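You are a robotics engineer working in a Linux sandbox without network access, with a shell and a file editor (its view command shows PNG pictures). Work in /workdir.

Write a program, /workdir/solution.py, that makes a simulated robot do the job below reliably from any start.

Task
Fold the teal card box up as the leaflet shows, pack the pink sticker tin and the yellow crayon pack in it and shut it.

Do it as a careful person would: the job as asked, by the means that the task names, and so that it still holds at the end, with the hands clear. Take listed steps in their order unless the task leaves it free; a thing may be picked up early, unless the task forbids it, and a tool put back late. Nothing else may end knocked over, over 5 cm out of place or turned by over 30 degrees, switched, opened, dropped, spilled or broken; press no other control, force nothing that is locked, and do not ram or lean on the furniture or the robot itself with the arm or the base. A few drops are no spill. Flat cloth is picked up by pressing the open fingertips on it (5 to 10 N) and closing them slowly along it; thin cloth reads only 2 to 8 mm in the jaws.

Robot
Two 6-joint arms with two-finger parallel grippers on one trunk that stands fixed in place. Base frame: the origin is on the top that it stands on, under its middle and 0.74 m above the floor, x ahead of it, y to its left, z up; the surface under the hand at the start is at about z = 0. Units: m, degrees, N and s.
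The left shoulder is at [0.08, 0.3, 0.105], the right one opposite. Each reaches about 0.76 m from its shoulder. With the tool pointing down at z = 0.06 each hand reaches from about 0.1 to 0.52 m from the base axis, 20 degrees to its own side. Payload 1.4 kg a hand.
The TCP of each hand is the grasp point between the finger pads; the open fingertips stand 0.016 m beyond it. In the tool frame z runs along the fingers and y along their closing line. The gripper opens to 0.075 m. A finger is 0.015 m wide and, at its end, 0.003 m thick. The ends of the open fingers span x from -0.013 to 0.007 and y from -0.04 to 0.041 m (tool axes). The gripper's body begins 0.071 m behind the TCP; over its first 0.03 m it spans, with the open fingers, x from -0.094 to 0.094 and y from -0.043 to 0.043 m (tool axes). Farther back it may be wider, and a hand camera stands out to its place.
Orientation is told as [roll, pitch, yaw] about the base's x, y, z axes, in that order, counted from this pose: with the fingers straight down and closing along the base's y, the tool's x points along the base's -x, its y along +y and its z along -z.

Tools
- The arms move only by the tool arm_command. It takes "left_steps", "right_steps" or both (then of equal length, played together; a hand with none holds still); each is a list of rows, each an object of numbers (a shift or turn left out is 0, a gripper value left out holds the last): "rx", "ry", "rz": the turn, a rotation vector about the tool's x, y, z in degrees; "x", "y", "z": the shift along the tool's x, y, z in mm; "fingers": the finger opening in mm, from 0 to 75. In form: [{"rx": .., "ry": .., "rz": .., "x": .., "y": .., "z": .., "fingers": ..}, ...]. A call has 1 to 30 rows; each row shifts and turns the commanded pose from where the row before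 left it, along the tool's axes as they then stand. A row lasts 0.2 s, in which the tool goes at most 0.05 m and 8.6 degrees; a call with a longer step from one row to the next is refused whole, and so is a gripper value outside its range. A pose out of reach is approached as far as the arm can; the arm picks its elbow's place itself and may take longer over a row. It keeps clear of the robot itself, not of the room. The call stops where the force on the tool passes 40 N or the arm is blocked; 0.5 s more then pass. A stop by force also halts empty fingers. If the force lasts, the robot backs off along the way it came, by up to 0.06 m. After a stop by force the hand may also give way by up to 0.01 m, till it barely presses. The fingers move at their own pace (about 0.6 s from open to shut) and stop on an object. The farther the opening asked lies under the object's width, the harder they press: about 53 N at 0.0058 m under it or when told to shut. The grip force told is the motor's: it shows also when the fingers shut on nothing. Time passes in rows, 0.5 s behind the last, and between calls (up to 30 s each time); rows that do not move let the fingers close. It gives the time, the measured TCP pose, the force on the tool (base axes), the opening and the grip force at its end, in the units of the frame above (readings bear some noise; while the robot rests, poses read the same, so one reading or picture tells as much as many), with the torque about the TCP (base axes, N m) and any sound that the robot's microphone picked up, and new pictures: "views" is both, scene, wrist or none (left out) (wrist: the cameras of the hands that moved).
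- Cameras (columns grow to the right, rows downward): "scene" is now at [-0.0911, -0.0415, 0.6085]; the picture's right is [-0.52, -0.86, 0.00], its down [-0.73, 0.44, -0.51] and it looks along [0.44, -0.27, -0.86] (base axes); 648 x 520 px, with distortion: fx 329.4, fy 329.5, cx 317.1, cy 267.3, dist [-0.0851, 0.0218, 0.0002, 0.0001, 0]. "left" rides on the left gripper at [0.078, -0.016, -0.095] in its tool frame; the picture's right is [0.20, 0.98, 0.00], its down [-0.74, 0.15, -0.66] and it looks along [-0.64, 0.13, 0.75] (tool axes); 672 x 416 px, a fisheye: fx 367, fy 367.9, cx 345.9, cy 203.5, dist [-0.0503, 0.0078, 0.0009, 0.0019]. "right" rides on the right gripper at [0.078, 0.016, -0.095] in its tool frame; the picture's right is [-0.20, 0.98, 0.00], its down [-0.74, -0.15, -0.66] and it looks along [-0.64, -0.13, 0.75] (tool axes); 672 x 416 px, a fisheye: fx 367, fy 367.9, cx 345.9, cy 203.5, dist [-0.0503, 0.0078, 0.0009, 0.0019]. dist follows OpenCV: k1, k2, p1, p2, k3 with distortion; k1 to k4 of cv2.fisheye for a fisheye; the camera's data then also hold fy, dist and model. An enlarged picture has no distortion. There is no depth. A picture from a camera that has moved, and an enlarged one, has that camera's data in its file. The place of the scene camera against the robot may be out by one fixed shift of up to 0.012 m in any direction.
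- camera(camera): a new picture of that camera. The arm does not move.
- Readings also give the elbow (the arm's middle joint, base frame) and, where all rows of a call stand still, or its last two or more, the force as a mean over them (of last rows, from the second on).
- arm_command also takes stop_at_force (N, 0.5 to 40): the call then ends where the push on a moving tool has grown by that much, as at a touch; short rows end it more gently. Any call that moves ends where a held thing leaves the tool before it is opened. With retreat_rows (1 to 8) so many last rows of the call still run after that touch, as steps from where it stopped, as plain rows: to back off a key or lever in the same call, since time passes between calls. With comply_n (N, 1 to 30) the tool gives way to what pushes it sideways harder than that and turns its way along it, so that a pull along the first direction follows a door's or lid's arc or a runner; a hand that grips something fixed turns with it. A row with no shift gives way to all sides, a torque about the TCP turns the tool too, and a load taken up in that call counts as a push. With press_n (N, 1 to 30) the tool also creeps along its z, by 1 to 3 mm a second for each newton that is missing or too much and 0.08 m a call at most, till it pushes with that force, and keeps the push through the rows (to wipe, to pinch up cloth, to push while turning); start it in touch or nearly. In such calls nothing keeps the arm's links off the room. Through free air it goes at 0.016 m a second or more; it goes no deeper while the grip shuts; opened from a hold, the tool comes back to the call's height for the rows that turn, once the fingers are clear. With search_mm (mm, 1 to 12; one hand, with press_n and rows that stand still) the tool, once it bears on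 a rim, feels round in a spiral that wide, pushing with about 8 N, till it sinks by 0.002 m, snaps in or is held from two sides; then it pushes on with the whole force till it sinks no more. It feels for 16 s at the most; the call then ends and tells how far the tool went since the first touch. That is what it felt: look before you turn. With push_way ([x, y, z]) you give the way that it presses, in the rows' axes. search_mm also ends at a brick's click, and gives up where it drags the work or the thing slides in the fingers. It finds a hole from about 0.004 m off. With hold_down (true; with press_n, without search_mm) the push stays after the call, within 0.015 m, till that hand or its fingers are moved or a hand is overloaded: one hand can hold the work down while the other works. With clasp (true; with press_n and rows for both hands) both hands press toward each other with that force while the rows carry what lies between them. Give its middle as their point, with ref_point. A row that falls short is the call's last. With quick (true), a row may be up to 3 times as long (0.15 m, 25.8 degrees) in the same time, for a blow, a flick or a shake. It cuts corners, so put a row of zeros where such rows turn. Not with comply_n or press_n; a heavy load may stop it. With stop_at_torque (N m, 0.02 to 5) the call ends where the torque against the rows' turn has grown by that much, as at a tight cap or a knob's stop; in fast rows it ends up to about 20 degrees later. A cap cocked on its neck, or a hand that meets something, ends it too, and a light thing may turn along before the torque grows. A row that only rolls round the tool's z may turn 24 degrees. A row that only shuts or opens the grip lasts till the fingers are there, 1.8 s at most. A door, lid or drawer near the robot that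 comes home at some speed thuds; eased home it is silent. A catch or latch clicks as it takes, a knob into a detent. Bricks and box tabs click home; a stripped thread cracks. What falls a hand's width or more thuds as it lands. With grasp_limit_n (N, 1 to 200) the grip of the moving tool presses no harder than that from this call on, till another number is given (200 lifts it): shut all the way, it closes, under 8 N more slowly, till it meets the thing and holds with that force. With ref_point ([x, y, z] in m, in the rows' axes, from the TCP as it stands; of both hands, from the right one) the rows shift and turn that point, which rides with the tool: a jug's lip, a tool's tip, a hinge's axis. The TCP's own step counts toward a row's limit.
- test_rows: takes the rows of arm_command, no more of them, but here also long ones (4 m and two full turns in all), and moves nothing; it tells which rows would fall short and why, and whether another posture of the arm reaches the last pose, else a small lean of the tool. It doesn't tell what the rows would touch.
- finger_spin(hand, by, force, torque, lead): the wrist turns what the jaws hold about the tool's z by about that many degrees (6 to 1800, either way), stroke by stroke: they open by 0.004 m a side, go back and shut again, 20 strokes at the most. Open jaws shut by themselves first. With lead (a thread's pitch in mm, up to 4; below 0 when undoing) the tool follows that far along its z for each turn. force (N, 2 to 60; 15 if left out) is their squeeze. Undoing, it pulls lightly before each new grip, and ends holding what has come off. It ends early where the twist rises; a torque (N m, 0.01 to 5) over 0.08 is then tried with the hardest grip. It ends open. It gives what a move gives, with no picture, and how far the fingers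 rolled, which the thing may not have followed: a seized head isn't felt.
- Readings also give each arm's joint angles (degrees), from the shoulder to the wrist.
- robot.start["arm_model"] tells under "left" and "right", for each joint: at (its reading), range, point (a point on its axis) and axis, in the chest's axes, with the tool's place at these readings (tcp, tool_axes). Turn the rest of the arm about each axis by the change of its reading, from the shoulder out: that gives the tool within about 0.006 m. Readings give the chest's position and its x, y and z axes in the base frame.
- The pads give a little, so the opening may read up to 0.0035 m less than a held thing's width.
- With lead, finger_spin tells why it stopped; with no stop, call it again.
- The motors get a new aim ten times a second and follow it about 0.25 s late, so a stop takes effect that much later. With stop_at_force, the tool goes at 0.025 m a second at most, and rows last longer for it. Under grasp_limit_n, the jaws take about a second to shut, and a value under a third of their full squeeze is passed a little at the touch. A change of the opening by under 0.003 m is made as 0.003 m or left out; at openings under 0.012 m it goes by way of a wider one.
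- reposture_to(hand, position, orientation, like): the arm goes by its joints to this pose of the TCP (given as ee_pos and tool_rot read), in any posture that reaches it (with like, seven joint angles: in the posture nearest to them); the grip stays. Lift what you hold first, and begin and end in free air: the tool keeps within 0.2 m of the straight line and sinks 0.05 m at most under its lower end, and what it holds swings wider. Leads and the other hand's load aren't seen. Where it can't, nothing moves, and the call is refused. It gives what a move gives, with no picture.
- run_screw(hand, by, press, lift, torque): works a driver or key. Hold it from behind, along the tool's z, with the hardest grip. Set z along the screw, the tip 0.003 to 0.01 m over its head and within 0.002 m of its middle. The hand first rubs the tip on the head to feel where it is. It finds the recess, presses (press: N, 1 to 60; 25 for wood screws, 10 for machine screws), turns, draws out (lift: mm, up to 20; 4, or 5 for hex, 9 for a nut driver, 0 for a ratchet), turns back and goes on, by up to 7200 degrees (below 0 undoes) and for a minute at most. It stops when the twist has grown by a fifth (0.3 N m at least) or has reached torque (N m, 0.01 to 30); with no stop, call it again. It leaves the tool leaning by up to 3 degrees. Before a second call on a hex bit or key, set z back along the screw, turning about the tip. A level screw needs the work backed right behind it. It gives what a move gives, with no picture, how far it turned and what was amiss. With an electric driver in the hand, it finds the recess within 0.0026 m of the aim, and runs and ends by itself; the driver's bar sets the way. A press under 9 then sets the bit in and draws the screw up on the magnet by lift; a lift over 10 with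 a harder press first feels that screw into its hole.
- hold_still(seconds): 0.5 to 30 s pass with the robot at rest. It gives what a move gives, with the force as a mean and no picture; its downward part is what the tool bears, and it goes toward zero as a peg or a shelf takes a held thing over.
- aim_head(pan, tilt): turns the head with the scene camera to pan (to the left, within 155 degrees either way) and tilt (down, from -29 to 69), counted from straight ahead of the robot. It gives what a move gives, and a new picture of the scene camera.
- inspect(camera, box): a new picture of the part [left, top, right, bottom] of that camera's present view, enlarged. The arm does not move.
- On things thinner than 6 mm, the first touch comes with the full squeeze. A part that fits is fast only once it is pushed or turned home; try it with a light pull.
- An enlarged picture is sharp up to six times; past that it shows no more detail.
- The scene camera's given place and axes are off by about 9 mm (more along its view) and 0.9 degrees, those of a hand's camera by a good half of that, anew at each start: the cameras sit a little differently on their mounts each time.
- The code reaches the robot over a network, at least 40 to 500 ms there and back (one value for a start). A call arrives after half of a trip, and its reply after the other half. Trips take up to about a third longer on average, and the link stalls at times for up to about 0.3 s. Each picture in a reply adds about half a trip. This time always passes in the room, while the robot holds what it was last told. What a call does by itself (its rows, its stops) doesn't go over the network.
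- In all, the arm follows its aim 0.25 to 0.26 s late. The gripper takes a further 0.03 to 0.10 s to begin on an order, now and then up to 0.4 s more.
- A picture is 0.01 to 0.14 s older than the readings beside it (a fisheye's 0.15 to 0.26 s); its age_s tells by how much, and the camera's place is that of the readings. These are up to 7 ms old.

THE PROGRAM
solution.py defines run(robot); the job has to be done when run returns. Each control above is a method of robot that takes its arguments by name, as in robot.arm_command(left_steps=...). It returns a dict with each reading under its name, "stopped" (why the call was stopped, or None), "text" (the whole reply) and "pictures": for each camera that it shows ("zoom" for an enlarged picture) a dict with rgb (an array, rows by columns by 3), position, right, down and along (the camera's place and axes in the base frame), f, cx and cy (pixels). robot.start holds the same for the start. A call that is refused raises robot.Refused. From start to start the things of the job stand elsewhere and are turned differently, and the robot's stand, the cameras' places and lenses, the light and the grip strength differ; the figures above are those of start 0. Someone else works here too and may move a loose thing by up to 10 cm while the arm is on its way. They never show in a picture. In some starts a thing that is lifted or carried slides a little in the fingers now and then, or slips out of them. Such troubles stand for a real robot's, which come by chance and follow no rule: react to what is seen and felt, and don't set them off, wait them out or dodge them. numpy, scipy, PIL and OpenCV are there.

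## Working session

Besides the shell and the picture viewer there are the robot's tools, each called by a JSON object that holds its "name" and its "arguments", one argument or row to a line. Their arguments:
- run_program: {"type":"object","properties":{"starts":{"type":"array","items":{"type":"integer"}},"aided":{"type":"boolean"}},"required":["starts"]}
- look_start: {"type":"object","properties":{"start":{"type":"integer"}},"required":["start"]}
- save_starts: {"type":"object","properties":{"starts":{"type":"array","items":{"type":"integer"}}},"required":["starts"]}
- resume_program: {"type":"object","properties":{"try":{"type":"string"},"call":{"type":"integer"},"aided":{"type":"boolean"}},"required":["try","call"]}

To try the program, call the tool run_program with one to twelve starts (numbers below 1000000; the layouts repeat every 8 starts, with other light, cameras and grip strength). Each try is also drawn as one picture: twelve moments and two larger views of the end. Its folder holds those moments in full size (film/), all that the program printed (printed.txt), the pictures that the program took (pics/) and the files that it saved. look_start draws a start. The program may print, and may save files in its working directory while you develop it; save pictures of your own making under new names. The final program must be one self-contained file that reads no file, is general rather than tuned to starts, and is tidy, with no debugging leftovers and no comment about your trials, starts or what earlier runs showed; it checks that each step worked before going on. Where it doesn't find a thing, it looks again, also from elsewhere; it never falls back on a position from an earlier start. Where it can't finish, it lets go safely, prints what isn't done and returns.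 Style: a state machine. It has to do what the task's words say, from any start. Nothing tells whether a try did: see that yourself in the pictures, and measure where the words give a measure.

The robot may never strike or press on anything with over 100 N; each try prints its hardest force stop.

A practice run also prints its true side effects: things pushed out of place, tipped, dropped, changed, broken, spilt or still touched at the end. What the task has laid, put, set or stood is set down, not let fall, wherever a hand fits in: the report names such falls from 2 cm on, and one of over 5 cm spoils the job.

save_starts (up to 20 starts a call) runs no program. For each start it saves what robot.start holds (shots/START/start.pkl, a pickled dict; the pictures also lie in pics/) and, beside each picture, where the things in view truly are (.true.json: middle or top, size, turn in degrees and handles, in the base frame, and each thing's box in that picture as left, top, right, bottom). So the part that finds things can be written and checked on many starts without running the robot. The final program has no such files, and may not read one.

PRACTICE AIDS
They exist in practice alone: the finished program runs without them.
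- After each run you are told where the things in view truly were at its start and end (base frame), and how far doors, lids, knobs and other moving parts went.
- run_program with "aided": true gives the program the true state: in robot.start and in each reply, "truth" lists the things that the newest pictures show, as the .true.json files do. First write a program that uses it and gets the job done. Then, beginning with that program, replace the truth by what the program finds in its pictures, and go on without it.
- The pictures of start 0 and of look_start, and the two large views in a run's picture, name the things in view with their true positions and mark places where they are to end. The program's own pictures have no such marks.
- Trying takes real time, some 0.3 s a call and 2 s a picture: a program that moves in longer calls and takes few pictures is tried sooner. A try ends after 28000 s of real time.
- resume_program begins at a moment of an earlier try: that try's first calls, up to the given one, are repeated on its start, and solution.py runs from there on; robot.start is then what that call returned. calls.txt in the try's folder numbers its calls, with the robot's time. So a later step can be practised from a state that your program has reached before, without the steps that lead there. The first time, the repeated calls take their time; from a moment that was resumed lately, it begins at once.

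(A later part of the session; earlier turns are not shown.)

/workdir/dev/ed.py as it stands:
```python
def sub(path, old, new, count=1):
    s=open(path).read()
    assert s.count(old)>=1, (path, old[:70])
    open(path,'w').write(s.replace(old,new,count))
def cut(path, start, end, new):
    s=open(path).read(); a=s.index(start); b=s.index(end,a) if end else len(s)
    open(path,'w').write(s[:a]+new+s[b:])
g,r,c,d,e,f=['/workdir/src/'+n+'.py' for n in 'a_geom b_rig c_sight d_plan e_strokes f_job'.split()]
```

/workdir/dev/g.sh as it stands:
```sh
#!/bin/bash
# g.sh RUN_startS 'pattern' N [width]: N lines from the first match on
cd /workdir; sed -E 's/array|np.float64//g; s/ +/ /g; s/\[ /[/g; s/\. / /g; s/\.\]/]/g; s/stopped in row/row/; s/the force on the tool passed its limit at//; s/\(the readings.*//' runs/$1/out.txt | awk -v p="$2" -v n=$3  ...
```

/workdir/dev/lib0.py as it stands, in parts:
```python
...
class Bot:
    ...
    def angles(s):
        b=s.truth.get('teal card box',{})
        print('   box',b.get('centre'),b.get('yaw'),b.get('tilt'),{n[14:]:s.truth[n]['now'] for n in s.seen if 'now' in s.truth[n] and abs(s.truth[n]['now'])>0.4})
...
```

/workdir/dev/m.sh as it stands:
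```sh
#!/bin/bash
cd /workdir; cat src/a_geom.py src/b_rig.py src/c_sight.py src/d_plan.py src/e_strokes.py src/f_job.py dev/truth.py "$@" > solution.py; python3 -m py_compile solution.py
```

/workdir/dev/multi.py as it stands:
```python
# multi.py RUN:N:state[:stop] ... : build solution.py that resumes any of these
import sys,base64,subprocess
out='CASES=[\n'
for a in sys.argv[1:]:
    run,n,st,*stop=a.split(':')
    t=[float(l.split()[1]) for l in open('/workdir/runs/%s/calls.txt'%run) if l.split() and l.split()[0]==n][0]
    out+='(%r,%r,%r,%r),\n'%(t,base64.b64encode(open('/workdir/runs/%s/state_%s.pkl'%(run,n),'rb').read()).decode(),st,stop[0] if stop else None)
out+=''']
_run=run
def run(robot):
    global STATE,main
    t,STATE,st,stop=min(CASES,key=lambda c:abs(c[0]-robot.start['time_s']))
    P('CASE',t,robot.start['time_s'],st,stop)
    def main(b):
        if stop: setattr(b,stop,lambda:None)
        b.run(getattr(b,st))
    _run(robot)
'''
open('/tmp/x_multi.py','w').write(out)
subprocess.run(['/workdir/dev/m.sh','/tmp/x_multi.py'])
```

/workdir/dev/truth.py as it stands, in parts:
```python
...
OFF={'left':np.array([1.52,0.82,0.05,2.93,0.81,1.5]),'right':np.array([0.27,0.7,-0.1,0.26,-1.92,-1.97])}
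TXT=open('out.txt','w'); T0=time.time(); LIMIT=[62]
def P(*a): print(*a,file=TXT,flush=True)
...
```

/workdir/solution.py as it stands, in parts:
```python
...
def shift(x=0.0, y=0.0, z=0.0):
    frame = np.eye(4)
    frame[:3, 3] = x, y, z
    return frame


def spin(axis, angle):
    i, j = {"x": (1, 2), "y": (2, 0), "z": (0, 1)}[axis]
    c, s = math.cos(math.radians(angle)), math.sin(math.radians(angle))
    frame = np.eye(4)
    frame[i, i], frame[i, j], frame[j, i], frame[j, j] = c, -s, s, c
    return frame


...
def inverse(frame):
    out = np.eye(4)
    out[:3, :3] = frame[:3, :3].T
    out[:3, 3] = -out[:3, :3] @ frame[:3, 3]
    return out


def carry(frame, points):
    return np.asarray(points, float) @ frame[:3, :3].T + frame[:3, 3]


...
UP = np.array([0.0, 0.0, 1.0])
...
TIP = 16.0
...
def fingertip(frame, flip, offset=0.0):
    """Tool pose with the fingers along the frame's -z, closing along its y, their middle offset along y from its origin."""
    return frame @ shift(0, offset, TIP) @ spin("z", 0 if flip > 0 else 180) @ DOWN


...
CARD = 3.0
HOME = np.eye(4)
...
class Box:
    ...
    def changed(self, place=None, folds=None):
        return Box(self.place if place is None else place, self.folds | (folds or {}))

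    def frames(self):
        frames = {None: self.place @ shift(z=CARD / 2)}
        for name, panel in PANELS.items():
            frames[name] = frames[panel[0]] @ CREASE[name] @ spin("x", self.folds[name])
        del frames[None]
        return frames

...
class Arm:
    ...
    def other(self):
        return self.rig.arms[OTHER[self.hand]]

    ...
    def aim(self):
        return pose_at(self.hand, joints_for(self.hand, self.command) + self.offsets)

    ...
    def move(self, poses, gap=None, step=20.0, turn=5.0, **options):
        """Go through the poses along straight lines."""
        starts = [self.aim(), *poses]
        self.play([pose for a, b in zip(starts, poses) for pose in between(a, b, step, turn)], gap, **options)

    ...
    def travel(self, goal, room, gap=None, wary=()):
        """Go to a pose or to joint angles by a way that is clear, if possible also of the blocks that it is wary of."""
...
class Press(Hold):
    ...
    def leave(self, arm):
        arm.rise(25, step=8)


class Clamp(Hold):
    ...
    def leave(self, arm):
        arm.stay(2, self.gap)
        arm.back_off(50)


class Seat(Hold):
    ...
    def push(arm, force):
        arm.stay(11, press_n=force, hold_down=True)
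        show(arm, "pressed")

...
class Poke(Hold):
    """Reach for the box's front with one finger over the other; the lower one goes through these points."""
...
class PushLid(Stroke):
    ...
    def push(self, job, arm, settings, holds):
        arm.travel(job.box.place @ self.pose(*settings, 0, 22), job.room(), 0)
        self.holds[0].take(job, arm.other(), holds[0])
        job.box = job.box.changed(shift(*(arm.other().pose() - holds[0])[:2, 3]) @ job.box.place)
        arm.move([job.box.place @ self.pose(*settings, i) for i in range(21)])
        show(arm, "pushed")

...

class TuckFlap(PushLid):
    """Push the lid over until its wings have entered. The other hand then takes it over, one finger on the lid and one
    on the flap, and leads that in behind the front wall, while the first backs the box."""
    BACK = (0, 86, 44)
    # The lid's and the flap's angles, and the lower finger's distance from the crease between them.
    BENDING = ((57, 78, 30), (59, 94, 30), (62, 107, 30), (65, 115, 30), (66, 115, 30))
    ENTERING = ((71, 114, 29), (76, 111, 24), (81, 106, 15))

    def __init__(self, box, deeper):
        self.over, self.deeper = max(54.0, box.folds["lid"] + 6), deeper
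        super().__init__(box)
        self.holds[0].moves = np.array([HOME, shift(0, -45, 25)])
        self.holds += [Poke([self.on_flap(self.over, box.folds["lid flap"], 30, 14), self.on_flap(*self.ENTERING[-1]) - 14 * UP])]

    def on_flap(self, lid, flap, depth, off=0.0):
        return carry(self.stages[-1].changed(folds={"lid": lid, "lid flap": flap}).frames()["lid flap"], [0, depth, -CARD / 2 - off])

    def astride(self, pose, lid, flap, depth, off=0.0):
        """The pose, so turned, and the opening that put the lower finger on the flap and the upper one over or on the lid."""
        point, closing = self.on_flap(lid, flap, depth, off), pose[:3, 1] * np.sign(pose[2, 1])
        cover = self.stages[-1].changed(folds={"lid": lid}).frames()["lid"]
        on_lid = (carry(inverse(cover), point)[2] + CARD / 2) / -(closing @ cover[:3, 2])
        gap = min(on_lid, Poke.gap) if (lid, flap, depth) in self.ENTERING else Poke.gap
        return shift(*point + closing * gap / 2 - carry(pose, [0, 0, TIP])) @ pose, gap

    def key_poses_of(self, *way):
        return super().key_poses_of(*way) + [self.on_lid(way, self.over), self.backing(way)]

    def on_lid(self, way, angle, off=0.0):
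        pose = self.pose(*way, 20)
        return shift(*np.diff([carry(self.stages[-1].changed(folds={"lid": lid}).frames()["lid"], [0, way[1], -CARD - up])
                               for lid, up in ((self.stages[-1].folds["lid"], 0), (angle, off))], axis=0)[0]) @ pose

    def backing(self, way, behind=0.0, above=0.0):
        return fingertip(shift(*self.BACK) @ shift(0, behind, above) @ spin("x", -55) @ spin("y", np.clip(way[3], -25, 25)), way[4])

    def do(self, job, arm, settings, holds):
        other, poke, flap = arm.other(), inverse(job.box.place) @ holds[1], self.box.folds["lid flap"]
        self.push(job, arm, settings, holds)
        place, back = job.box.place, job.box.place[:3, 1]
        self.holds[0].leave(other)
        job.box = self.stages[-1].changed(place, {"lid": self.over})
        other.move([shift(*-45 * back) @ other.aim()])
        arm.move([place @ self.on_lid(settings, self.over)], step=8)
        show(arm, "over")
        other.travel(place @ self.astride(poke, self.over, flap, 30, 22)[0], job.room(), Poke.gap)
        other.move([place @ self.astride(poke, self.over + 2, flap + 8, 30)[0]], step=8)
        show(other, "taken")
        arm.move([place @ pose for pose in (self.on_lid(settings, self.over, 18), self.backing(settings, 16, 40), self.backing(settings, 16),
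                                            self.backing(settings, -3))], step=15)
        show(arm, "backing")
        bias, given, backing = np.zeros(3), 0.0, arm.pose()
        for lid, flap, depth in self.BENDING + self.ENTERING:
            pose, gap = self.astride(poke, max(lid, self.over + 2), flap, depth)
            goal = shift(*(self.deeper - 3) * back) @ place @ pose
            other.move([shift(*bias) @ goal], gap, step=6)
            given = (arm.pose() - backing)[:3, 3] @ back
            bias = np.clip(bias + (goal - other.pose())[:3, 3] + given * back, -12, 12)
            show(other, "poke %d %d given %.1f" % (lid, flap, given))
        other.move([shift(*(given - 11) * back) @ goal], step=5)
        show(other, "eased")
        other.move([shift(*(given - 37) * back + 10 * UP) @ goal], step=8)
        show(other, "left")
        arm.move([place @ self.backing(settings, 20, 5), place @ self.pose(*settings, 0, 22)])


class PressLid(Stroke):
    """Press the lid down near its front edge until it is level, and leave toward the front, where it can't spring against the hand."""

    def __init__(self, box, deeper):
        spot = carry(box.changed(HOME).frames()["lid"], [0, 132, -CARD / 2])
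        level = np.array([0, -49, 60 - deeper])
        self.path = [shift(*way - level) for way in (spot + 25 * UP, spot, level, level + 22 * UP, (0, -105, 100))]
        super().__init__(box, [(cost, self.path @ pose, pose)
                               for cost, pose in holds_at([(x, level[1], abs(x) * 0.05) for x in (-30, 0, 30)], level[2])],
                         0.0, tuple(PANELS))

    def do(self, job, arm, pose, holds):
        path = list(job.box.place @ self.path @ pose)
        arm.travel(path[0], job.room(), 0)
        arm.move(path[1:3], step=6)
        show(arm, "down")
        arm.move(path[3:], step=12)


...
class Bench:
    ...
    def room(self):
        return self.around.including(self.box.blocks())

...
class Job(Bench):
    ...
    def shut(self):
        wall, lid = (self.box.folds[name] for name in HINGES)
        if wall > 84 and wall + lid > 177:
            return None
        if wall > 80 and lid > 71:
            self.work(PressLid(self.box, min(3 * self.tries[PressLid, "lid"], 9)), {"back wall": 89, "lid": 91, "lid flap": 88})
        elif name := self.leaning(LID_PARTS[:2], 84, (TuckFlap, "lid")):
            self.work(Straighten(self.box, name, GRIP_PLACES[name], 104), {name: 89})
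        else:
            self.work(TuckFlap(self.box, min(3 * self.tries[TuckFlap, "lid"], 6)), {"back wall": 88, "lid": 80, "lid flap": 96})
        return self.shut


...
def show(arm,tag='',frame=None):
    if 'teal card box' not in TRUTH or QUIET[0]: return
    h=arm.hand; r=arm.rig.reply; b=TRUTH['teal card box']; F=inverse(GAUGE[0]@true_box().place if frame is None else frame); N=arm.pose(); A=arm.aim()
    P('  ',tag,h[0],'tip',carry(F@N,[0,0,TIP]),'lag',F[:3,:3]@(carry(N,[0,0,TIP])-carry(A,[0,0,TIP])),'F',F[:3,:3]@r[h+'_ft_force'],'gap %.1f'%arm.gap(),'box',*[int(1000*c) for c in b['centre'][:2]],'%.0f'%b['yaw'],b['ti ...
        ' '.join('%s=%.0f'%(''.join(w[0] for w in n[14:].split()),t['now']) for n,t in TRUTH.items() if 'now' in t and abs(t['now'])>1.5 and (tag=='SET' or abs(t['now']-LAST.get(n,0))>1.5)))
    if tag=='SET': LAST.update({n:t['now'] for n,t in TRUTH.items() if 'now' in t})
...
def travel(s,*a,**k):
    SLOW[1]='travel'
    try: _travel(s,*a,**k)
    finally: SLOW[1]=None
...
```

```bash
cd /workdir; dev/g.sh 076_start22 'CASE' 90 190 | sed -E 's/box [0-9-]+ [0-9-]+ [0-9-]+ //'
```

```text
CASE 1664.3 1664.3 shut None
 at [276 -47 -25] err [-5.1 5 1.3] wt+3 iw-3 | rs=89 rbe=92 lfe=90 lbe=92 fw=90 wt=87 iw=93 bw=34 l=14 rlw=95 llw=86 lf=58 | STATE 683 0m
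-- TuckFlap lid 11.0 left (0, (110.0), 75, -25, 1) [0 -79] [0 -58.9] call 683
 hold r tip [-3.1 -77.3 64.6] lag [4.3 11.3 0.4] F [-3.5 -1.3 10.3] gap 0.0 0 ls=89
 pushed l tip [0.1 19.8 149.3] lag [0.9 2.7 0.1] F [-1.3 2.3 -0.4] gap 0.0 0 l=36 bw=90 ls=89
 over l tip [-1.1 3 131.2] lag [0.4 0.2 3.5] F [1.8 0.3 2.7] gap 0.0 0 l=50 bw=90 ls=89
 taken r tip [-3 -47.3 149.9] lag [-0.6 0 1 ] F [0.2 -0.7 1.2] gap 49.5 0 lf=83 l=55 bw=88 ls=89
 backing l tip [-1.2 91 43.6] lag [-1.2 0.8 -0.4] F [-1 0.5 0.6] gap 0.0 0 lf=83 l=55 bw=88 ls=89
 poke 57 78 given 0.0 r tip [-3.3 -47.1 142.6] lag [-0.9 0.7 1.3] F [0.4 -1.8 2.1] gap 49.5 0 lf=83 llw=87 l=61 bw=85 ls=89
 poke 59 94 given 0.0 r tip [-1.4 -46.9 128.1] lag [-0.4 -1.9 -1.4] F [-0.3 -2.5 1.8] gap 49.7 0 lf=93 llw=88 l=66 bw=85 rbe=90 ls=89
 poke 62 107 given -0.0 r tip [-3.3 -42.8 119.3] lag [-0.8 -3.7 -2.7] F [0.4 -2.8 2.9] gap 49.7 0 lf=104 llw=88 l=68 lbe=89 bw=85 rbe=89 ls=89
 poke 65 115 given 0.1 r tip [-3.2 -39.9 110.3] lag [-0.7 -4.7 -4.9] F [-0.4 -2.3 2.5] gap 49.7 0 lf=111 llw=88 l=71 lbe=89 bw=86 rbe=89 ls=89
 poke 66 115 given 0.1 r tip [-3.3 -40 110.2] lag [-0.5 -5.2 -4.7] F [0 -2.6 2.4] gap 49.7 0 lf=111 llw=88 l=71 lbe=89 bw=86 rbe=89 ls=89
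 poke 71 114 given 0.3 r tip [-2.1 -46 95.8] lag [1.8 -1.2 -0.6] F [0.3 -2 1.9] gap 29.7 0 lf=121 llw=88 l=74 lbe=89 bw=86 rbe=89 ls=89
row 2 (right hand): the held thing left the tool; the commanded pose is now the measured one
 poke 76 111 given 0.4 r tip [-3.5 -51 86.4] lag [2.6 2 3 ] F [-0.2 0.6 0.8] gap 26.4 0 lf=125 llw=88 l=76 lbe=90 bw=90 rbe=90 ls=89
row 2 (right hand): the held thing left the tool; the commanded pose is now the measured one
 poke 81 106 given 0.8 r tip [-2.9 -52.3 78.5] lag [1.1 4.5 5.5] F [1.3 2.6 2.1] gap 18.7 0 lf=141 llw=88 l=80 bw=90 rbe=90 ls=89
 eased r tip [-1.9 -52.7 80 ] lag [0.5 4.3 4.2] F [-0.7 1.8 0.4] gap 18.5 0 lf=141 llw=88 l=79 bw=90 rbe=90 ls=89
 left r tip [-2 -52.1 88.7] lag [0.9 3.5 2.9] F [0.4 1.4 0.6] gap 18.5 0 lf=140 llw=88 l=76 bw=90 rbe=90 ls=89
 unsure 206 0.0
 unsure 206 0.0
 unsure 206 0.0
 unsure 385 0.25
 unsure 230 0.63
 look 230 0.63 at [188 -51 -170] err [-5.3 2 180.7] rbe+3 wt+4 iw-4 bw+51 l+59 lf+32 | ls=89 rfe=90 rbe=89 l=33 lf=64 | STATE 736 2m
HITCH shut the box is not made out
 unsure 228 0.07
 unsure 278 0.22
 unsure 185 0.65
 unsure 185 0.65
 unsure 227 0.63
 look 227 0.63 at [191 -56 -174] err [-5.8 0.4 181.5] rbe+3 wt+4 iw-4 bw+51 l+60 lf+32 | | STATE 759 4m
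HITCH recover the box is not made out
 unsure 176 0.06
 unsure 474 0.33
 unsure 474 0.33
 look 352 0.79 at [145 -24 180] err [-6.3 7.9 -178.7] rbe-3 wt+4 iw-4 bw+70 l-42 rlw-91 llw+12 lf-71 | bw=23 l=44 llw=91 lf=71 | STATE 771 5m
MOVE [245.9 -23.5 -84.9] 7.9
-- Carry lid 11.8 right call 771
 closer 102 0.47 99 0.48
 register right 102 0.47 [2.6 2.6 0.1]
HITCH shut the box is not where it was seen
 unsure 350 0.82
 look 350 0.82 at [145 -23 180] err [-6.9 7.7 -178.9] rbe-3 wt+4 iw-4 bw+71 l-43 rlw-91 llw+10 lf-82 | lf=81 | STATE 780 5m
MOVE [248.6 3.3 -87.5] 5.8
-- Carry lid 10.3 right call 780
 closer 91 0.47 92 0.49
 register right 91 0.47 [1.2 3.3 4.2]
HITCH shut the box is not where it was seen
 unsure 342 0.81
 look 342 0.81 at [144 -23 179] err [-6.1 7.8 -178.1] rbe-3 wt+4 iw-4 bw+71 l-36 rlw-91 llw+14 lf-77 | l=38 lf=77 | STATE 789 6m
MOVE [226.5 -8.8 -82.2] 8.4
-- Carry lid 8.4 right call 789
 closer 198 0.35 174 0.66
 register right 198 0.35 [-0.2 -16.6 2.7]
HITCH shut the box is not where it was seen
 unsure 237 0.42
 unsure 213 0.53
 unsure 213 0.53
 unsure 213 0.53
 no way right [189.7 179.5 314.7 762.5 244 31.2 202.8 52 80.9 153.8 170.1 52.2 51.2 51 84.5 19.9 -21.3 184.2 25.2 63 48.5 35.4 425 ]
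 unsure 213 0.53
HITCH recover dev time limit
STOPPED call 814 [[-6.1, -14.8, 0.0, 93.9, 87.3, 94.0, 28.8], [1.1, 0.2, 0.1]] ['give_up:2325', 'let_go:2165']
END cpu 122 s
```

```bash
cd /workdir; PYTHONPATH=dev python3 - <<'EOF'
from ed import *
sub(e,"ENTERING = ((71, 114, 29), (76, 111, 24), (81, 106, 15))","ENTERING = ((71, 113, 29), (76, 107, 24), (81, 90, 15))")
sub(e,"(65, 115, 30), (66, 115, 30))","(65, 114, 30), (66, 114, 30))")
sub(e,'''self.backing(settings, -3))], step=15)''','''self.backing(settings, -10))], step=15)''')
cut(e,'''        bias, given, backing = np.zeros(3)''','''        arm.move([place @ self.backing(settings, 20, 5)''','''        bias = np.zeros(3)
        for lid, flap, depth in self.BENDING + self.ENTERING:
            pose, gap = self.astride(poke, max(lid, self.over + 2), flap, depth)
            given = (arm.pose() - place @ self.backing(settings))[:3, 3] @ back
            goal = shift(*(given + self.deeper) * back) @ place @ pose
            other.move([shift(*bias) @ goal], gap, step=6)
            bias = np.clip(bias + (goal - other.pose())[:3, 3], -10, 10)
            show(other, "poke %d %d given %.1f" % (lid, flap, given))
        other.move([shift(*6 * UP - 5 * back) @ goal], 36)
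        show(other, "eased")
        other.move([shift(*25 * UP - 35 * back) @ goal], step=8)
        show(other, "left")
''')
EOF
python3 dev/multi.py 073_start22:682:shut; sed -i 's/LIMIT=\[62\]/LIMIT=[3]/' solution.py
```

```text
(no output)
```

{"name": "resume_program", "arguments": {
  "try": "073_start22",
  "call": 682,
  "aided": true
}}

```text
start 22: the program ran to its end; ended at 1837 s after 71 calls; force stops 0; side effects: none; picture: runs/077_start22/film.png
truly, at the start (base frame, m): teal card box middle [0.214, -0.122, 0.002], turned 1.0 degrees; pink sticker tin middle [0.169, -0.439, 0.009], turned 30.0 degrees; teal card box inside top [0.214, -0.12, 0.003], turned 1.0 degrees; yellow crayon pack middle [0.328, -0.404, 0.008], turned 32.0 degrees; teal card box right lid wing middle [0.321, 0.099, 0.002], turned to 0.0 degrees (shut 90.0, open 0.0); teal card box lid flap middle [0.211, 0.196, 0.002], turned to 0.0 degrees (shut 90.0, open 0.0); teal card box lid middle [0.212, 0.095, 0.002], turned to 0.0 degrees (shut 90.0, open 0.0); teal card box right back ear middle [0.334, -0.013, 0.002], turned to 0.0 degrees (shut 90.0, open 0.0); card box leaflet middle [0.515, -0.027, 0.133], turned -98.0 degrees; teal card box left lid wing middle [0.102, 0.097, 0.002], turned to 0.0 degrees (shut 90.0, open 0.0); teal card box back wall middle [0.213, -0.011, 0.002], turned to -0.0 degrees (shut 90.0, open 0.0); teal card box inner wall middle [0.216, -0.297, 0.002], turned to -0.0 degrees (shut 90.0, open 0.0); teal card box wall top middle [0.216, -0.265, 0.002], turned to -0.0 degrees (shut 90.0, open 0.0); teal card box left front ear middle [0.095, -0.231, 0.002], turned to -0.0 degrees (shut 90.0, open 0.0); teal card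 box right side middle [0.335, -0.12, 0.002], turned to -0.0 degrees (shut 90.0, open 0.0); teal card box front wall middle [0.215, -0.232, 0.002], turned to -0.0 degrees (shut 90.0, open 0.0)
truly, at the end (base frame, m): teal card box middle [0.261, -0.085, 0.002], turned -27.0 degrees; pink sticker tin middle [0.297, -0.099, 0.012], turned 63.0 degrees; teal card box inside top [0.262, -0.084, 0.003], turned -27.0 degrees; yellow crayon pack middle [0.229, -0.074, 0.011], turned 63.0 degrees; teal card box lid middle [0.313, 0.018, 0.122], turned to 43.8 degrees (shut 90.0, open 0.0); teal card box back wall middle [0.307, 0.005, 0.024], turned to 49.2 degrees (shut 90.0, open 0.0); teal card box wall top middle [0.226, -0.156, 0.06], turned to 85.4 degrees (shut 90.0, open 0.0); teal card box right lid wing middle [0.379, -0.04, 0.124], turned to 94.9 degrees (shut 90.0, open 0.0); teal card box left lid wing middle [0.225, 0.037, 0.124], turned to 87.9 degrees (shut 90.0, open 0.0); teal card box lid flap middle [0.3, -0.008, 0.2], turned to 82.4 degrees (shut 90.0, open 0.0); teal card box right back ear middle [0.353, -0.043, 0.031], turned to 89.0 degrees (shut 90.0, open 0.0); teal card box left back ear middle [0.241, 0.013, 0.031], turned to 89.0 degrees (shut 90.0, open 0.0); teal card box inner wall middle [0.228, -0.152, 0.031], turned to 93.9 degrees (shut 90.0, open 0.0); teal card box front wall middle [0.225, -0.158, 0.031], turned to 89.5 degrees (shut 90.0, open 0.0); teal card box left front ear middle [0.17, -0.127, 0.031], turned to 89.6 degrees (shut 90.0, open 0.0); teal card box right side middle [0.344, -0.127, 0.031], turned to 89.0 degrees (shut 90.0, open 0.0)
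truly, parts that move: teal card box right lid wing turns from 90 (shut) to 0 (open) degrees: 0 at the start, 0 to 95.3 on the way, 94.9 at the end; teal card box lid flap turns from 90 (shut) to 0 (open) degrees: 0 at the start, 0 to 146.9 on the way, 82.4 at the end; teal card box lid turns from 90 (shut) to 0 (open) degrees: 0 at the start, 0 to 79.8 on the way, 43.8 at the end; teal card box right back ear turns from 90 (shut) to 0 (open) degrees: 0 at the start, 0 to 92.1 on the way, 89 at the end; teal card box left lid wing turns from 90 (shut) to 0 (open) degrees: 0 at the start, 0 to 87.9 on the way, 87.9 at the end; teal card box back wall turns from 90 (shut) to 0 (open) degrees: -0 at the start, -0 to 90.5 on the way, 49.2 at the end; teal card box inner wall turns from 90 (shut) to 0 (open) degrees: -0 at the start, -0 to 93.9 on the way, 93.9 at the end; teal card box wall top turns from 90 (shut) to 0 (open) degrees: -0 at the start, -0 to 86.6 on the way, 85.4 at the end
shut: dev time limit
Not done: shut
```

```bash
cd /workdir; dev/g.sh 077_start22 'CASE' 60 190 | sed -E 's/box [0-9-]+ [0-9-]+ [0-9-]+ //'
```

```text
CASE 1664.3 1664.3 shut None
 at [276 -47 -25] err [-5.1 5 1.3] wt+3 iw-3 | rs=89 rbe=92 lfe=90 lbe=92 fw=90 wt=87 iw=93 bw=34 l=14 rlw=95 llw=86 lf=58 | STATE 683 0m
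-- TuckFlap lid 11.0 left (0, (110.0), 75, -25, 1) [0 -79] [0 -58.9] call 683
 hold r tip [-1.6 -78.1 63.7] lag [4.2 10.6 0.5] F [-3.5 -2.6 12.2] gap 0.0 0 ls=89
 pushed l tip [-1.2 20.7 149.5] lag [0.3 3.4 0.4] F [-0.9 1.9 0 ] gap 0.0 0 l=36 bw=90 ls=89
 over l tip [-1.6 2.2 130.7] lag [-0.1 0.1 3 ] F [-0 1.4 2.8] gap 0.0 0 l=50 bw=90 ls=89
 taken r tip [-2.5 -48.2 150 ] lag [-0.1 -0.1 1.1] F [-0 -0.8 0.6] gap 49.5 0 lf=82 l=54 bw=89 ls=89
 backing l tip [-1.8 85.7 43.6] lag [-0.9 1.4 -0.4] F [0.8 2.8 -0.1] gap 0.0 0 lf=88 l=52 bw=90 ls=89
 poke 57 78 given -8.7 r tip [-2.7 -51.7 143.5] lag [0.6 0.8 2.2] F [0.5 -0.5 0.9] gap 49.5 0 lf=85 l=55 bw=90 ls=89
 poke 59 94 given -8.8 r tip [-3.8 -50.6 127 ] lag [-0 -1.7 -1.7] F [0.4 -2.8 2.9] gap 49.7 0 lf=95 llw=88 l=60 bw=90 ls=89
 poke 62 107 given -8.8 r tip [-3.8 -46.6 118.6] lag [-0.7 -4 -3.7] F [0 -3.2 2.2] gap 49.7 0 lf=106 llw=88 l=63 bw=90 ls=89
 poke 65 114 given -8.8 r tip [-3 -44.3 110 ] lag [-0.6 -5.3 -6.3] F [-2.1 -3 2.4] gap 49.7 0 lf=113 llw=88 l=66 bw=90 ls=89
 poke 66 114 given -8.7 r tip [-3.4 -44.1 109.8] lag [-0.9 -5.9 -6.4] F [-0.4 -3.8 1 ] gap 49.7 0 lf=113 llw=88 l=66 bw=90 ls=89
 poke 71 113 given -8.7 r tip [-1.8 -47.2 97.8] lag [0.6 -0.4 -0.3] F [-1.6 -0.3 0.4] gap 30.1 0 lf=124 llw=88 l=69 bw=90 ls=89
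 poke 76 107 given -8.8 r tip [-2.4 -50 87.5] lag [1 4.1 4.2] F [-0.2 1 0.2] gap 27.7 0 lf=126 llw=88 l=74 bw=90 ls=89
row 2 (right hand): the held thing left the tool; the commanded pose is now the measured one
 poke 81 90 given -9.2 r tip [-1.9 -51.6 78.3] lag [0.6 4.8 5.9] F [0 2.3 2.3] gap 18.5 0 lf=144 llw=88 l=80 bw=90 ls=89
 eased r tip [-2.4 -56.1 83.2] lag [-0.8 1.4 0.9] F [-0.8 0.8 -1.8] gap 35.6 0 lf=106 llw=88 l=77 bw=89 ls=89
 left r tip [-2.5 -84 102.3] lag [-0.4 1.2 0.9] F [0.4 0.3 0.1] gap 35.4 0 lf=84 llw=88 l=61 lbe=90 bw=84 rbe=90 ls=89
 unsure 286 0.66
 look 502 0.96 at [273 -63 -24] err [-6 3.3 0.9] wt+4 iw-3 | ls=89 rbe=89 bw=45 l=41 lf=79 | STATE 717 1m
MOVE None 5.5
-- TuckFlap lid 5.5 left (0, (50.04486410282679), 45, -12, 1) [0 -79] [5.3 -58.5] call 717
 hold r tip [1.1 -79.4 61.2] lag [0.1 6.8 0 ] F [0.5 -4.1 14.1] gap 0.0 0 
 pushed l tip [0.9 49.3 96.4] lag [-0.3 1.7 -1.2] F [0.8 1.4 0.7] gap 0.0 0 l=56 bw=85
 over l tip [0.6 43.6 92.5] lag [-0.5 0.7 -0.1] F [0.2 1.1 0.9] gap 0.0 0 l=59 bw=87
 taken r tip [6.3 -50.8 140.3] lag [-0.1 -1.7 0 ] F [0.1 -2 1.1] gap 49.7 0 lf=82 l=61 bw=86
 backing l tip [0 91.8 43.1] lag [-0.9 1.6 -0.9] F [2.7 2.3 0.9] gap 0.0 0 lf=104 l=60 bw=83
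 poke 57 78 given -8.5 r tip [7.2 -43.9 141.9] lag [1 0.3 0.6] F [0.1 0.9 0.6] gap 49.7 0 lf=92 l=60 bw=83
 poke 59 94 given -8.6 r tip [5.4 -41.4 130.8] lag [0.1 -1.2 0.5] F [-0.4 -0.8 3.2] gap 49.7 0 lf=101 l=62 bw=84
 poke 62 107 given -8.8 r tip [6.7 -38 119.3] lag [0.5 -3 -0.9] F [-0.7 -1.8 2.6] gap 49.7 0 lf=111 l=66 bw=85
 poke 65 114 given -8.9 r tip [6.1 -36.8 111.7] lag [0.8 -3.7 -1.9] F [-0.6 -1.4 1.1] gap 49.7 0 lf=116 l=67 bw=85
 poke 66 114 given -8.9 r tip [6.2 -36.2 110.2] lag [1.2 -3.1 -1.9] F [-0.4 -2.3 1.5] gap 49.7 0 lf=117 l=66 bw=85
 poke 71 113 given -8.9 r tip [5.7 -41.4 95.7] lag [2.1 0.7 1.7] F [1.3 1.3 1.4] gap 32.1 0 lf=127 l=74 bw=86
 poke 76 107 given -8.9 r tip [6.5 -49 84.3] lag [2.3 1.7 2.7] F [-0.4 1.4 1.3] gap 27.7 0 lf=130 l=76 bw=90
row 3 (right hand): the held thing left the tool; the commanded pose is now the measured one
 poke 81 90 given -8.9 r tip [7 -45.9 89.4] lag [0 0 0] F [-0 -0.6 0.9] gap 18.5 0 lf=147 l=76 bw=90
 eased r tip [7.3 -61.9 81.1] lag [0 -1 -1.3] F [-1.3 0.1 0 ] gap 35.6 0 lf=99 l=77 bw=90
 left r tip [8.1 -79.2 97.7] lag [-0.2 -2.7 -3.7] F [-0 1.2 -0.5] gap 35.4 0 lf=99 l=45 bw=64
 unsure 244 0.61
 look 489 0.93 at [261 -85 -27] err [-4.9 2.9 1.4] wt+5 iw-4 | bw=49 l=44 lf=82 | STATE 748 2m
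MOVE None 5.4
-- TuckFlap lid 5.4 left (0, (52.264515600984275), 45, 0, 1) [0 -79] [5.3 -57.5] call 748
HITCH shut dev time limit
STOPPED call 750 [[25.2, -25.6, 0.0, 136.6, 44.2, 70.2, 117.6], [1.6, 1.6, 0.0]] ['give_up:2325', 'let_go:2165']
END cpu 40 s
```

```bash
cd /workdir; PYTHONPATH=dev python3 - <<'EOF'
from ed import *
cut(e,'class TuckFlap(PushLid):','class PressLid(Stroke):','''class TuckFlap(PushLid):
    """Push the lid over until its wings have entered. The other hand takes it over and bends the flap with its lower
    finger while the first backs the box, lays its upper finger on the lid, and leads the flap in behind the front wall.
    The first hand then presses the lid home."""
    BACK, DEPTH, PRESSED = (0, 86, 44), 29.0, 90.0
    # The lid's and the flap's angles.
    BENDING, ENTERING = ((57, 78), (59, 94), (62, 106), (65, 112)), ((66, 112), (71, 112), (75, 111), (76, 110))

    def __init__(self, box, deeper):
        self.over, self.deeper = max(54.0, box.folds["lid"] + 6), deeper
        super().__init__(box)
        self.holds[0].moves = np.array([HOME, shift(0, -45, 25)])
        self.holds += [Poke([self.on_flap(self.over, box.folds["lid flap"], 14), self.on_flap(*self.ENTERING[-1]) - 8 * UP])]

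    def shape(self, lid, flap=90):
        return self.stages[-1].changed(folds={"lid": lid, "lid flap": flap}).frames()

    def on_flap(self, lid, flap, off=0.0):
        return carry(self.shape(lid, flap)["lid flap"], [0, self.DEPTH, -CARD / 2 - off])

    def astride(self, pose, lid, flap, off=0.0, closed=False):
        """The pose, so turned, and the opening that put the lower finger on the flap and the upper one over or on the lid."""
        point, closing, cover = self.on_flap(lid, flap, off), pose[:3, 1] * np.sign(pose[2, 1]), self.shape(lid)["lid"]
        gap = min(1 - (carry(inverse(cover), point)[2] + CARD / 2) / (closing @ cover[:3, 2]), Poke.gap) if closed else Poke.gap
        return shift(*point + closing * gap / 2 - carry(pose, [0, 0, TIP])) @ pose, gap

    def key_poses_of(self, *way):
        return super().key_poses_of(*way) + [self.on_lid(way, way[1], self.over), self.backing(way), self.on_lid(way, self.PRESSED, 85)]

    def on_lid(self, way, along, angle, off=0.0):
        return fingertip(shift(*carry(self.shape(angle)["lid"], [way[0], along, -CARD / 2 - 3 - off])) @ spin("x", -46) @ spin("y", way[3]), way[4])

    def backing(self, way, behind=0.0, above=0.0):
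        return fingertip(shift(*self.BACK) @ shift(0, behind, above) @ spin("x", -55) @ spin("y", np.clip(way[3], -25, 25)), way[4])

    def do(self, job, arm, way, holds):
        other, poke, flap = arm.other(), inverse(job.box.place) @ holds[1], self.box.folds["lid flap"]
        self.push(job, arm, way, holds)
        place, back = job.box.place, job.box.place[:3, 1]
        self.holds[0].leave(other)
        job.box = self.stages[-1].changed(place, {"lid": self.over})
        other.move([shift(*-45 * back) @ other.aim()])
        arm.move([place @ self.on_lid(way, way[1], self.over)], step=8)
        show(arm, "over")
        other.travel(place @ self.astride(poke, self.over, flap, 22)[0], job.room(), Poke.gap)
        other.move([place @ self.astride(poke, self.over + 2, flap + 4)[0]], step=8)
        show(other, "taken")
        arm.move(place @ np.array([self.on_lid(way, way[1], self.over, 18), self.backing(way, 16, 40), self.backing(way, 16), self.backing(way, -8)]), step=15)
        show(arm, "backing")
        for stations in self.BENDING, self.ENTERING:
            bias = np.zeros(3)
            for lid, flap in stations:
                pose, gap = self.astride(poke, max(lid, self.over + 2), flap, closed=stations is self.ENTERING)
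                given = (arm.pose() - place @ self.backing(way))[:3, 3] @ back
                goal = shift(*(given + self.deeper) * back) @ place @ pose
                other.move([shift(*bias) @ goal], gap, step=6)
                bias = np.clip(bias + (goal - other.pose())[:3, 3], -8, 8)
                show(other, "poke %d %d given %.1f" % (lid, flap, given))
        place = shift(*given * back) @ place
        arm.move(place @ np.array([self.backing(way, 16), self.backing(way, 16, 50), *(self.on_lid(way, self.PRESSED, 76, off) for off in (20, -3))]), step=15)
        show(arm, "on lid")
        other.move([shift(*6 * UP - 3 * back) @ goal] * 2 + [shift(*28 * UP - 35 * back) @ goal], gap + 14, step=10)
        show(other, "left")
        arm.move([place @ self.on_lid(way, self.PRESSED, 91, -3)], step=6)
        show(arm, "home")
        arm.move(place @ np.array([self.on_lid(way, self.PRESSED, 91, 15), self.pose(*way, 0, 22)]), step=12)


''')
sub(f,'''{"back wall": 88, "lid": 80, "lid flap": 96}''','''{"back wall": 88, "lid": 90, "lid flap": 88}''')
EOF
python3 dev/multi.py 073_start22:682:shut; sed -i 's/LIMIT=\[62\]/LIMIT=[2.5]/' solution.py
```

```text
(no output)
```

{"name": "resume_program", "arguments": {
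  "try": "073_start22",
  "call": 682,
  "aided": true
}}

```text
start 22: the program ran to its end; ended at 1736 s after 33 calls; force stops 0; side effects: none; picture: runs/078_start22/film.png
truly, at the start (base frame, m): teal card box middle [0.214, -0.122, 0.002], turned 1.0 degrees; pink sticker tin middle [0.169, -0.439, 0.009], turned 30.0 degrees; teal card box inside top [0.214, -0.12, 0.003], turned 1.0 degrees; yellow crayon pack middle [0.328, -0.404, 0.008], turned 32.0 degrees; teal card box right lid wing middle [0.321, 0.099, 0.002], turned to 0.0 degrees (shut 90.0, open 0.0); teal card box lid flap middle [0.211, 0.196, 0.002], turned to 0.0 degrees (shut 90.0, open 0.0); teal card box lid middle [0.212, 0.095, 0.002], turned to 0.0 degrees (shut 90.0, open 0.0); teal card box right back ear middle [0.334, -0.013, 0.002], turned to 0.0 degrees (shut 90.0, open 0.0); card box leaflet middle [0.515, -0.027, 0.133], turned -98.0 degrees; teal card box left lid wing middle [0.102, 0.097, 0.002], turned to 0.0 degrees (shut 90.0, open 0.0); teal card box back wall middle [0.213, -0.011, 0.002], turned to -0.0 degrees (shut 90.0, open 0.0); teal card box inner wall middle [0.216, -0.297, 0.002], turned to -0.0 degrees (shut 90.0, open 0.0); teal card box wall top middle [0.216, -0.265, 0.002], turned to -0.0 degrees (shut 90.0, open 0.0); teal card box left front ear middle [0.095, -0.231, 0.002], turned to -0.0 degrees (shut 90.0, open 0.0); teal card box right side middle [0.335, -0.12, 0.002], turned to -0.0 degrees (shut 90.0, open 0.0); teal card box front wall middle [0.215, -0.232, 0.002], turned to -0.0 degrees (shut 90.0, open 0.0)
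truly, at the end (base frame, m): teal card box middle [0.287, -0.041, 0.002], turned -25.0 degrees; teal card box wall top middle [0.254, -0.112, 0.06], turned to 85.8 degrees (shut 90.0, open 0.0); teal card box front wall middle [0.253, -0.115, 0.031], turned to 89.5 degrees (shut 90.0, open 0.0); teal card box inner wall middle [0.256, -0.108, 0.031], turned to 93.5 degrees (shut 90.0, open 0.0); teal card box lid flap middle [0.257, -0.104, 0.033], turned to 87.5 degrees (shut 90.0, open 0.0); teal card box left front ear middle [0.197, -0.085, 0.031], turned to 89.6 degrees (shut 90.0, open 0.0); teal card box right side middle [0.37, -0.08, 0.031], turned to 89.3 degrees (shut 90.0, open 0.0); teal card box right lid wing middle [0.366, -0.073, 0.036], turned to 95.2 degrees (shut 90.0, open 0.0); teal card box left back ear middle [0.264, 0.057, 0.031], turned to 90.0 degrees (shut 90.0, open 0.0); teal card box lid middle [0.29, -0.034, 0.059], turned to 92.4 degrees (shut 90.0, open 0.0); teal card box back wall middle [0.322, 0.034, 0.031], turned to 88.2 degrees (shut 90.0, open 0.0); teal card box left lid wing middle [0.209, 0.0, 0.036], turned to 88.2 degrees (shut 90.0, open 0.0); teal card box left side middle [0.204, -0.002, 0.031], turned to 89.3 degrees (shut 90.0, open 0.0); card box leaflet middle [0.519, -0.031, 0.133], turned -99.0 degrees
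truly, parts that move: teal card box right lid wing turns from 90 (shut) to 0 (open) degrees: 0 at the start, 0 to 95.3 on the way, 95.2 at the end; teal card box lid flap turns from 90 (shut) to 0 (open) degrees: 0 at the start, 0 to 114.1 on the way, 87.5 at the end; teal card box lid turns from 90 (shut) to 0 (open) degrees: 0 at the start, 0 to 92.4 on the way, 92.4 at the end; teal card box right back ear turns from 90 (shut) to 0 (open) degrees: 0 at the start, 0 to 92.1 on the way, 90.1 at the end; teal card box left lid wing turns from 90 (shut) to 0 (open) degrees: 0 at the start, 0 to 88.2 on the way, 88.2 at the end; teal card box back wall turns from 90 (shut) to 0 (open) degrees: -0 at the start, -0 to 90.5 on the way, 88.2 at the end; teal card box inner wall turns from 90 (shut) to 0 (open) degrees: -0 at the start, -0 to 93.5 on the way, 93.5 at the end; teal card box wall top turns from 90 (shut) to 0 (open) degrees: -0 at the start, -0 to 86.6 on the way, 85.8 at the end
The box is folded, packed and shut.
```

```bash
cd /workdir; dev/g.sh 078_start22 'CASE' 60 190 | sed -E 's/box [0-9-]+ [0-9-]+ [0-9-]+ //'
```

```text
CASE 1664.3 1664.3 shut None
 at [276 -47 -25] err [-5.1 5 1.3] wt+3 iw-3 | rs=89 rbe=92 lfe=90 lbe=92 fw=90 wt=87 iw=93 bw=34 l=14 rlw=95 llw=86 lf=58 | STATE 683 0m
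-- TuckFlap lid 11.0 left (0, (110.0), 75, -25, 1) [0 -79] [0 -58] call 683
 hold r tip [-1.7 -78.3 64.6] lag [4.2 10.3 0.4] F [-2.9 -2 11.3] gap 0.0 0 ls=89
 pushed l tip [-1.3 18.7 149.1] lag [0.7 3 -0.1] F [0 1.7 -1.1] gap 0.0 0 l=37 bw=90 ls=89
 over l tip [-1.6 1.4 130.9] lag [-0.1 -0.2 2.9] F [0.2 1.8 1.2] gap 0.0 0 l=50 bw=90 ls=89
 taken r tip [-2.6 -48.4 152.6] lag [-0.2 -0 1.3] F [0.7 -0.6 2.3] gap 49.5 0 lf=81 l=54 bw=90 ls=89
 backing l tip [-1.8 85.7 43.9] lag [-1.7 1.4 -0.1] F [-1.9 1.2 1.3] gap 0.0 0 lf=82 l=52 bw=90 ls=89
 poke 57 78 given -6.7 r tip [-1.9 -51.3 143.3] lag [0.5 0.5 1.3] F [0.8 0.1 1.5] gap 49.7 0 lf=85 llw=87 l=56 bw=90 ls=89
 poke 59 94 given -6.5 r tip [-2.8 -50.4 129 ] lag [0.1 -2.5 -1.3] F [0.2 -1.9 2.6] gap 49.7 0 lf=95 llw=88 l=60 bw=90 ls=89
 poke 62 106 given -6.5 r tip [-2.8 -46.3 119.6] lag [-0.4 -4.4 -3.4] F [-0.4 -2.9 2.3] gap 49.7 0 lf=106 llw=88 l=63 bw=90 ls=89
 poke 65 112 given -6.5 r tip [-2.8 -45.1 112.1] lag [-0.9 -5.8 -4.9] F [0.3 -3.1 1.3] gap 49.7 0 lf=110 llw=88 l=66 bw=90 ls=89
row 3 (right hand): the held thing left the tool; the commanded pose is now the measured one
 poke 66 112 given -6.4 r tip [-2.2 -50.3 103.6] lag [0 0 0] F [-0 -0.4 2.6] gap 31.7 0 lf=114 llw=88 l=68 bw=90 ls=89
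 poke 71 112 given -6.3 r tip [-3.3 -53.2 91.7] lag [0.1 -3.1 -1.8] F [0.4 -2 1.3] gap 31.5 0 lf=110 llw=88 l=74 bw=89 ls=89
 poke 75 111 given -6.1 r tip [-3 -54.2 79.3] lag [0.9 -4.5 -5.1] F [-1 -2.8 -0.1] gap 34.3 0 lf=107 llw=88 l=80 bw=88 ls=89
 poke 76 110 given -5.7 r tip [-4 -53.5 78.9] lag [0.6 -5.1 -6.3] F [-1.2 -3 -1.7] gap 34.3 0 lf=107 llw=88 l=80 bw=88 ls=89
 on lid l tip [-5.4 -9.4 84 ] lag [-1.8 3 1.1] F [-2.6 2.9 2.5] gap 0.0 0 lf=94 llw=88 l=81 lbe=89 bw=87 ls=89
 left r tip [-3.6 -96 108.2] lag [-0 -0.2 -0.2] F [-1.4 1.7 -2.5] gap 48.2 0 lf=94 llw=88 l=82 lbe=89 bw=87 ls=89
 home l tip [-4 -14.9 64 ] lag [-0 -0.4 4.3] F [0 1 3.8] gap 0.0 0 lf=88 llw=88 l=92 bw=88 ls=89
 look 215 0.91 at [287 -41 -25] err [-5.8 4.5 0.9] wt+4 iw-4 lf-12 | ls=89 bw=88 l=92 lf=88 | STATE 715 1m
END cpu 2 s
```

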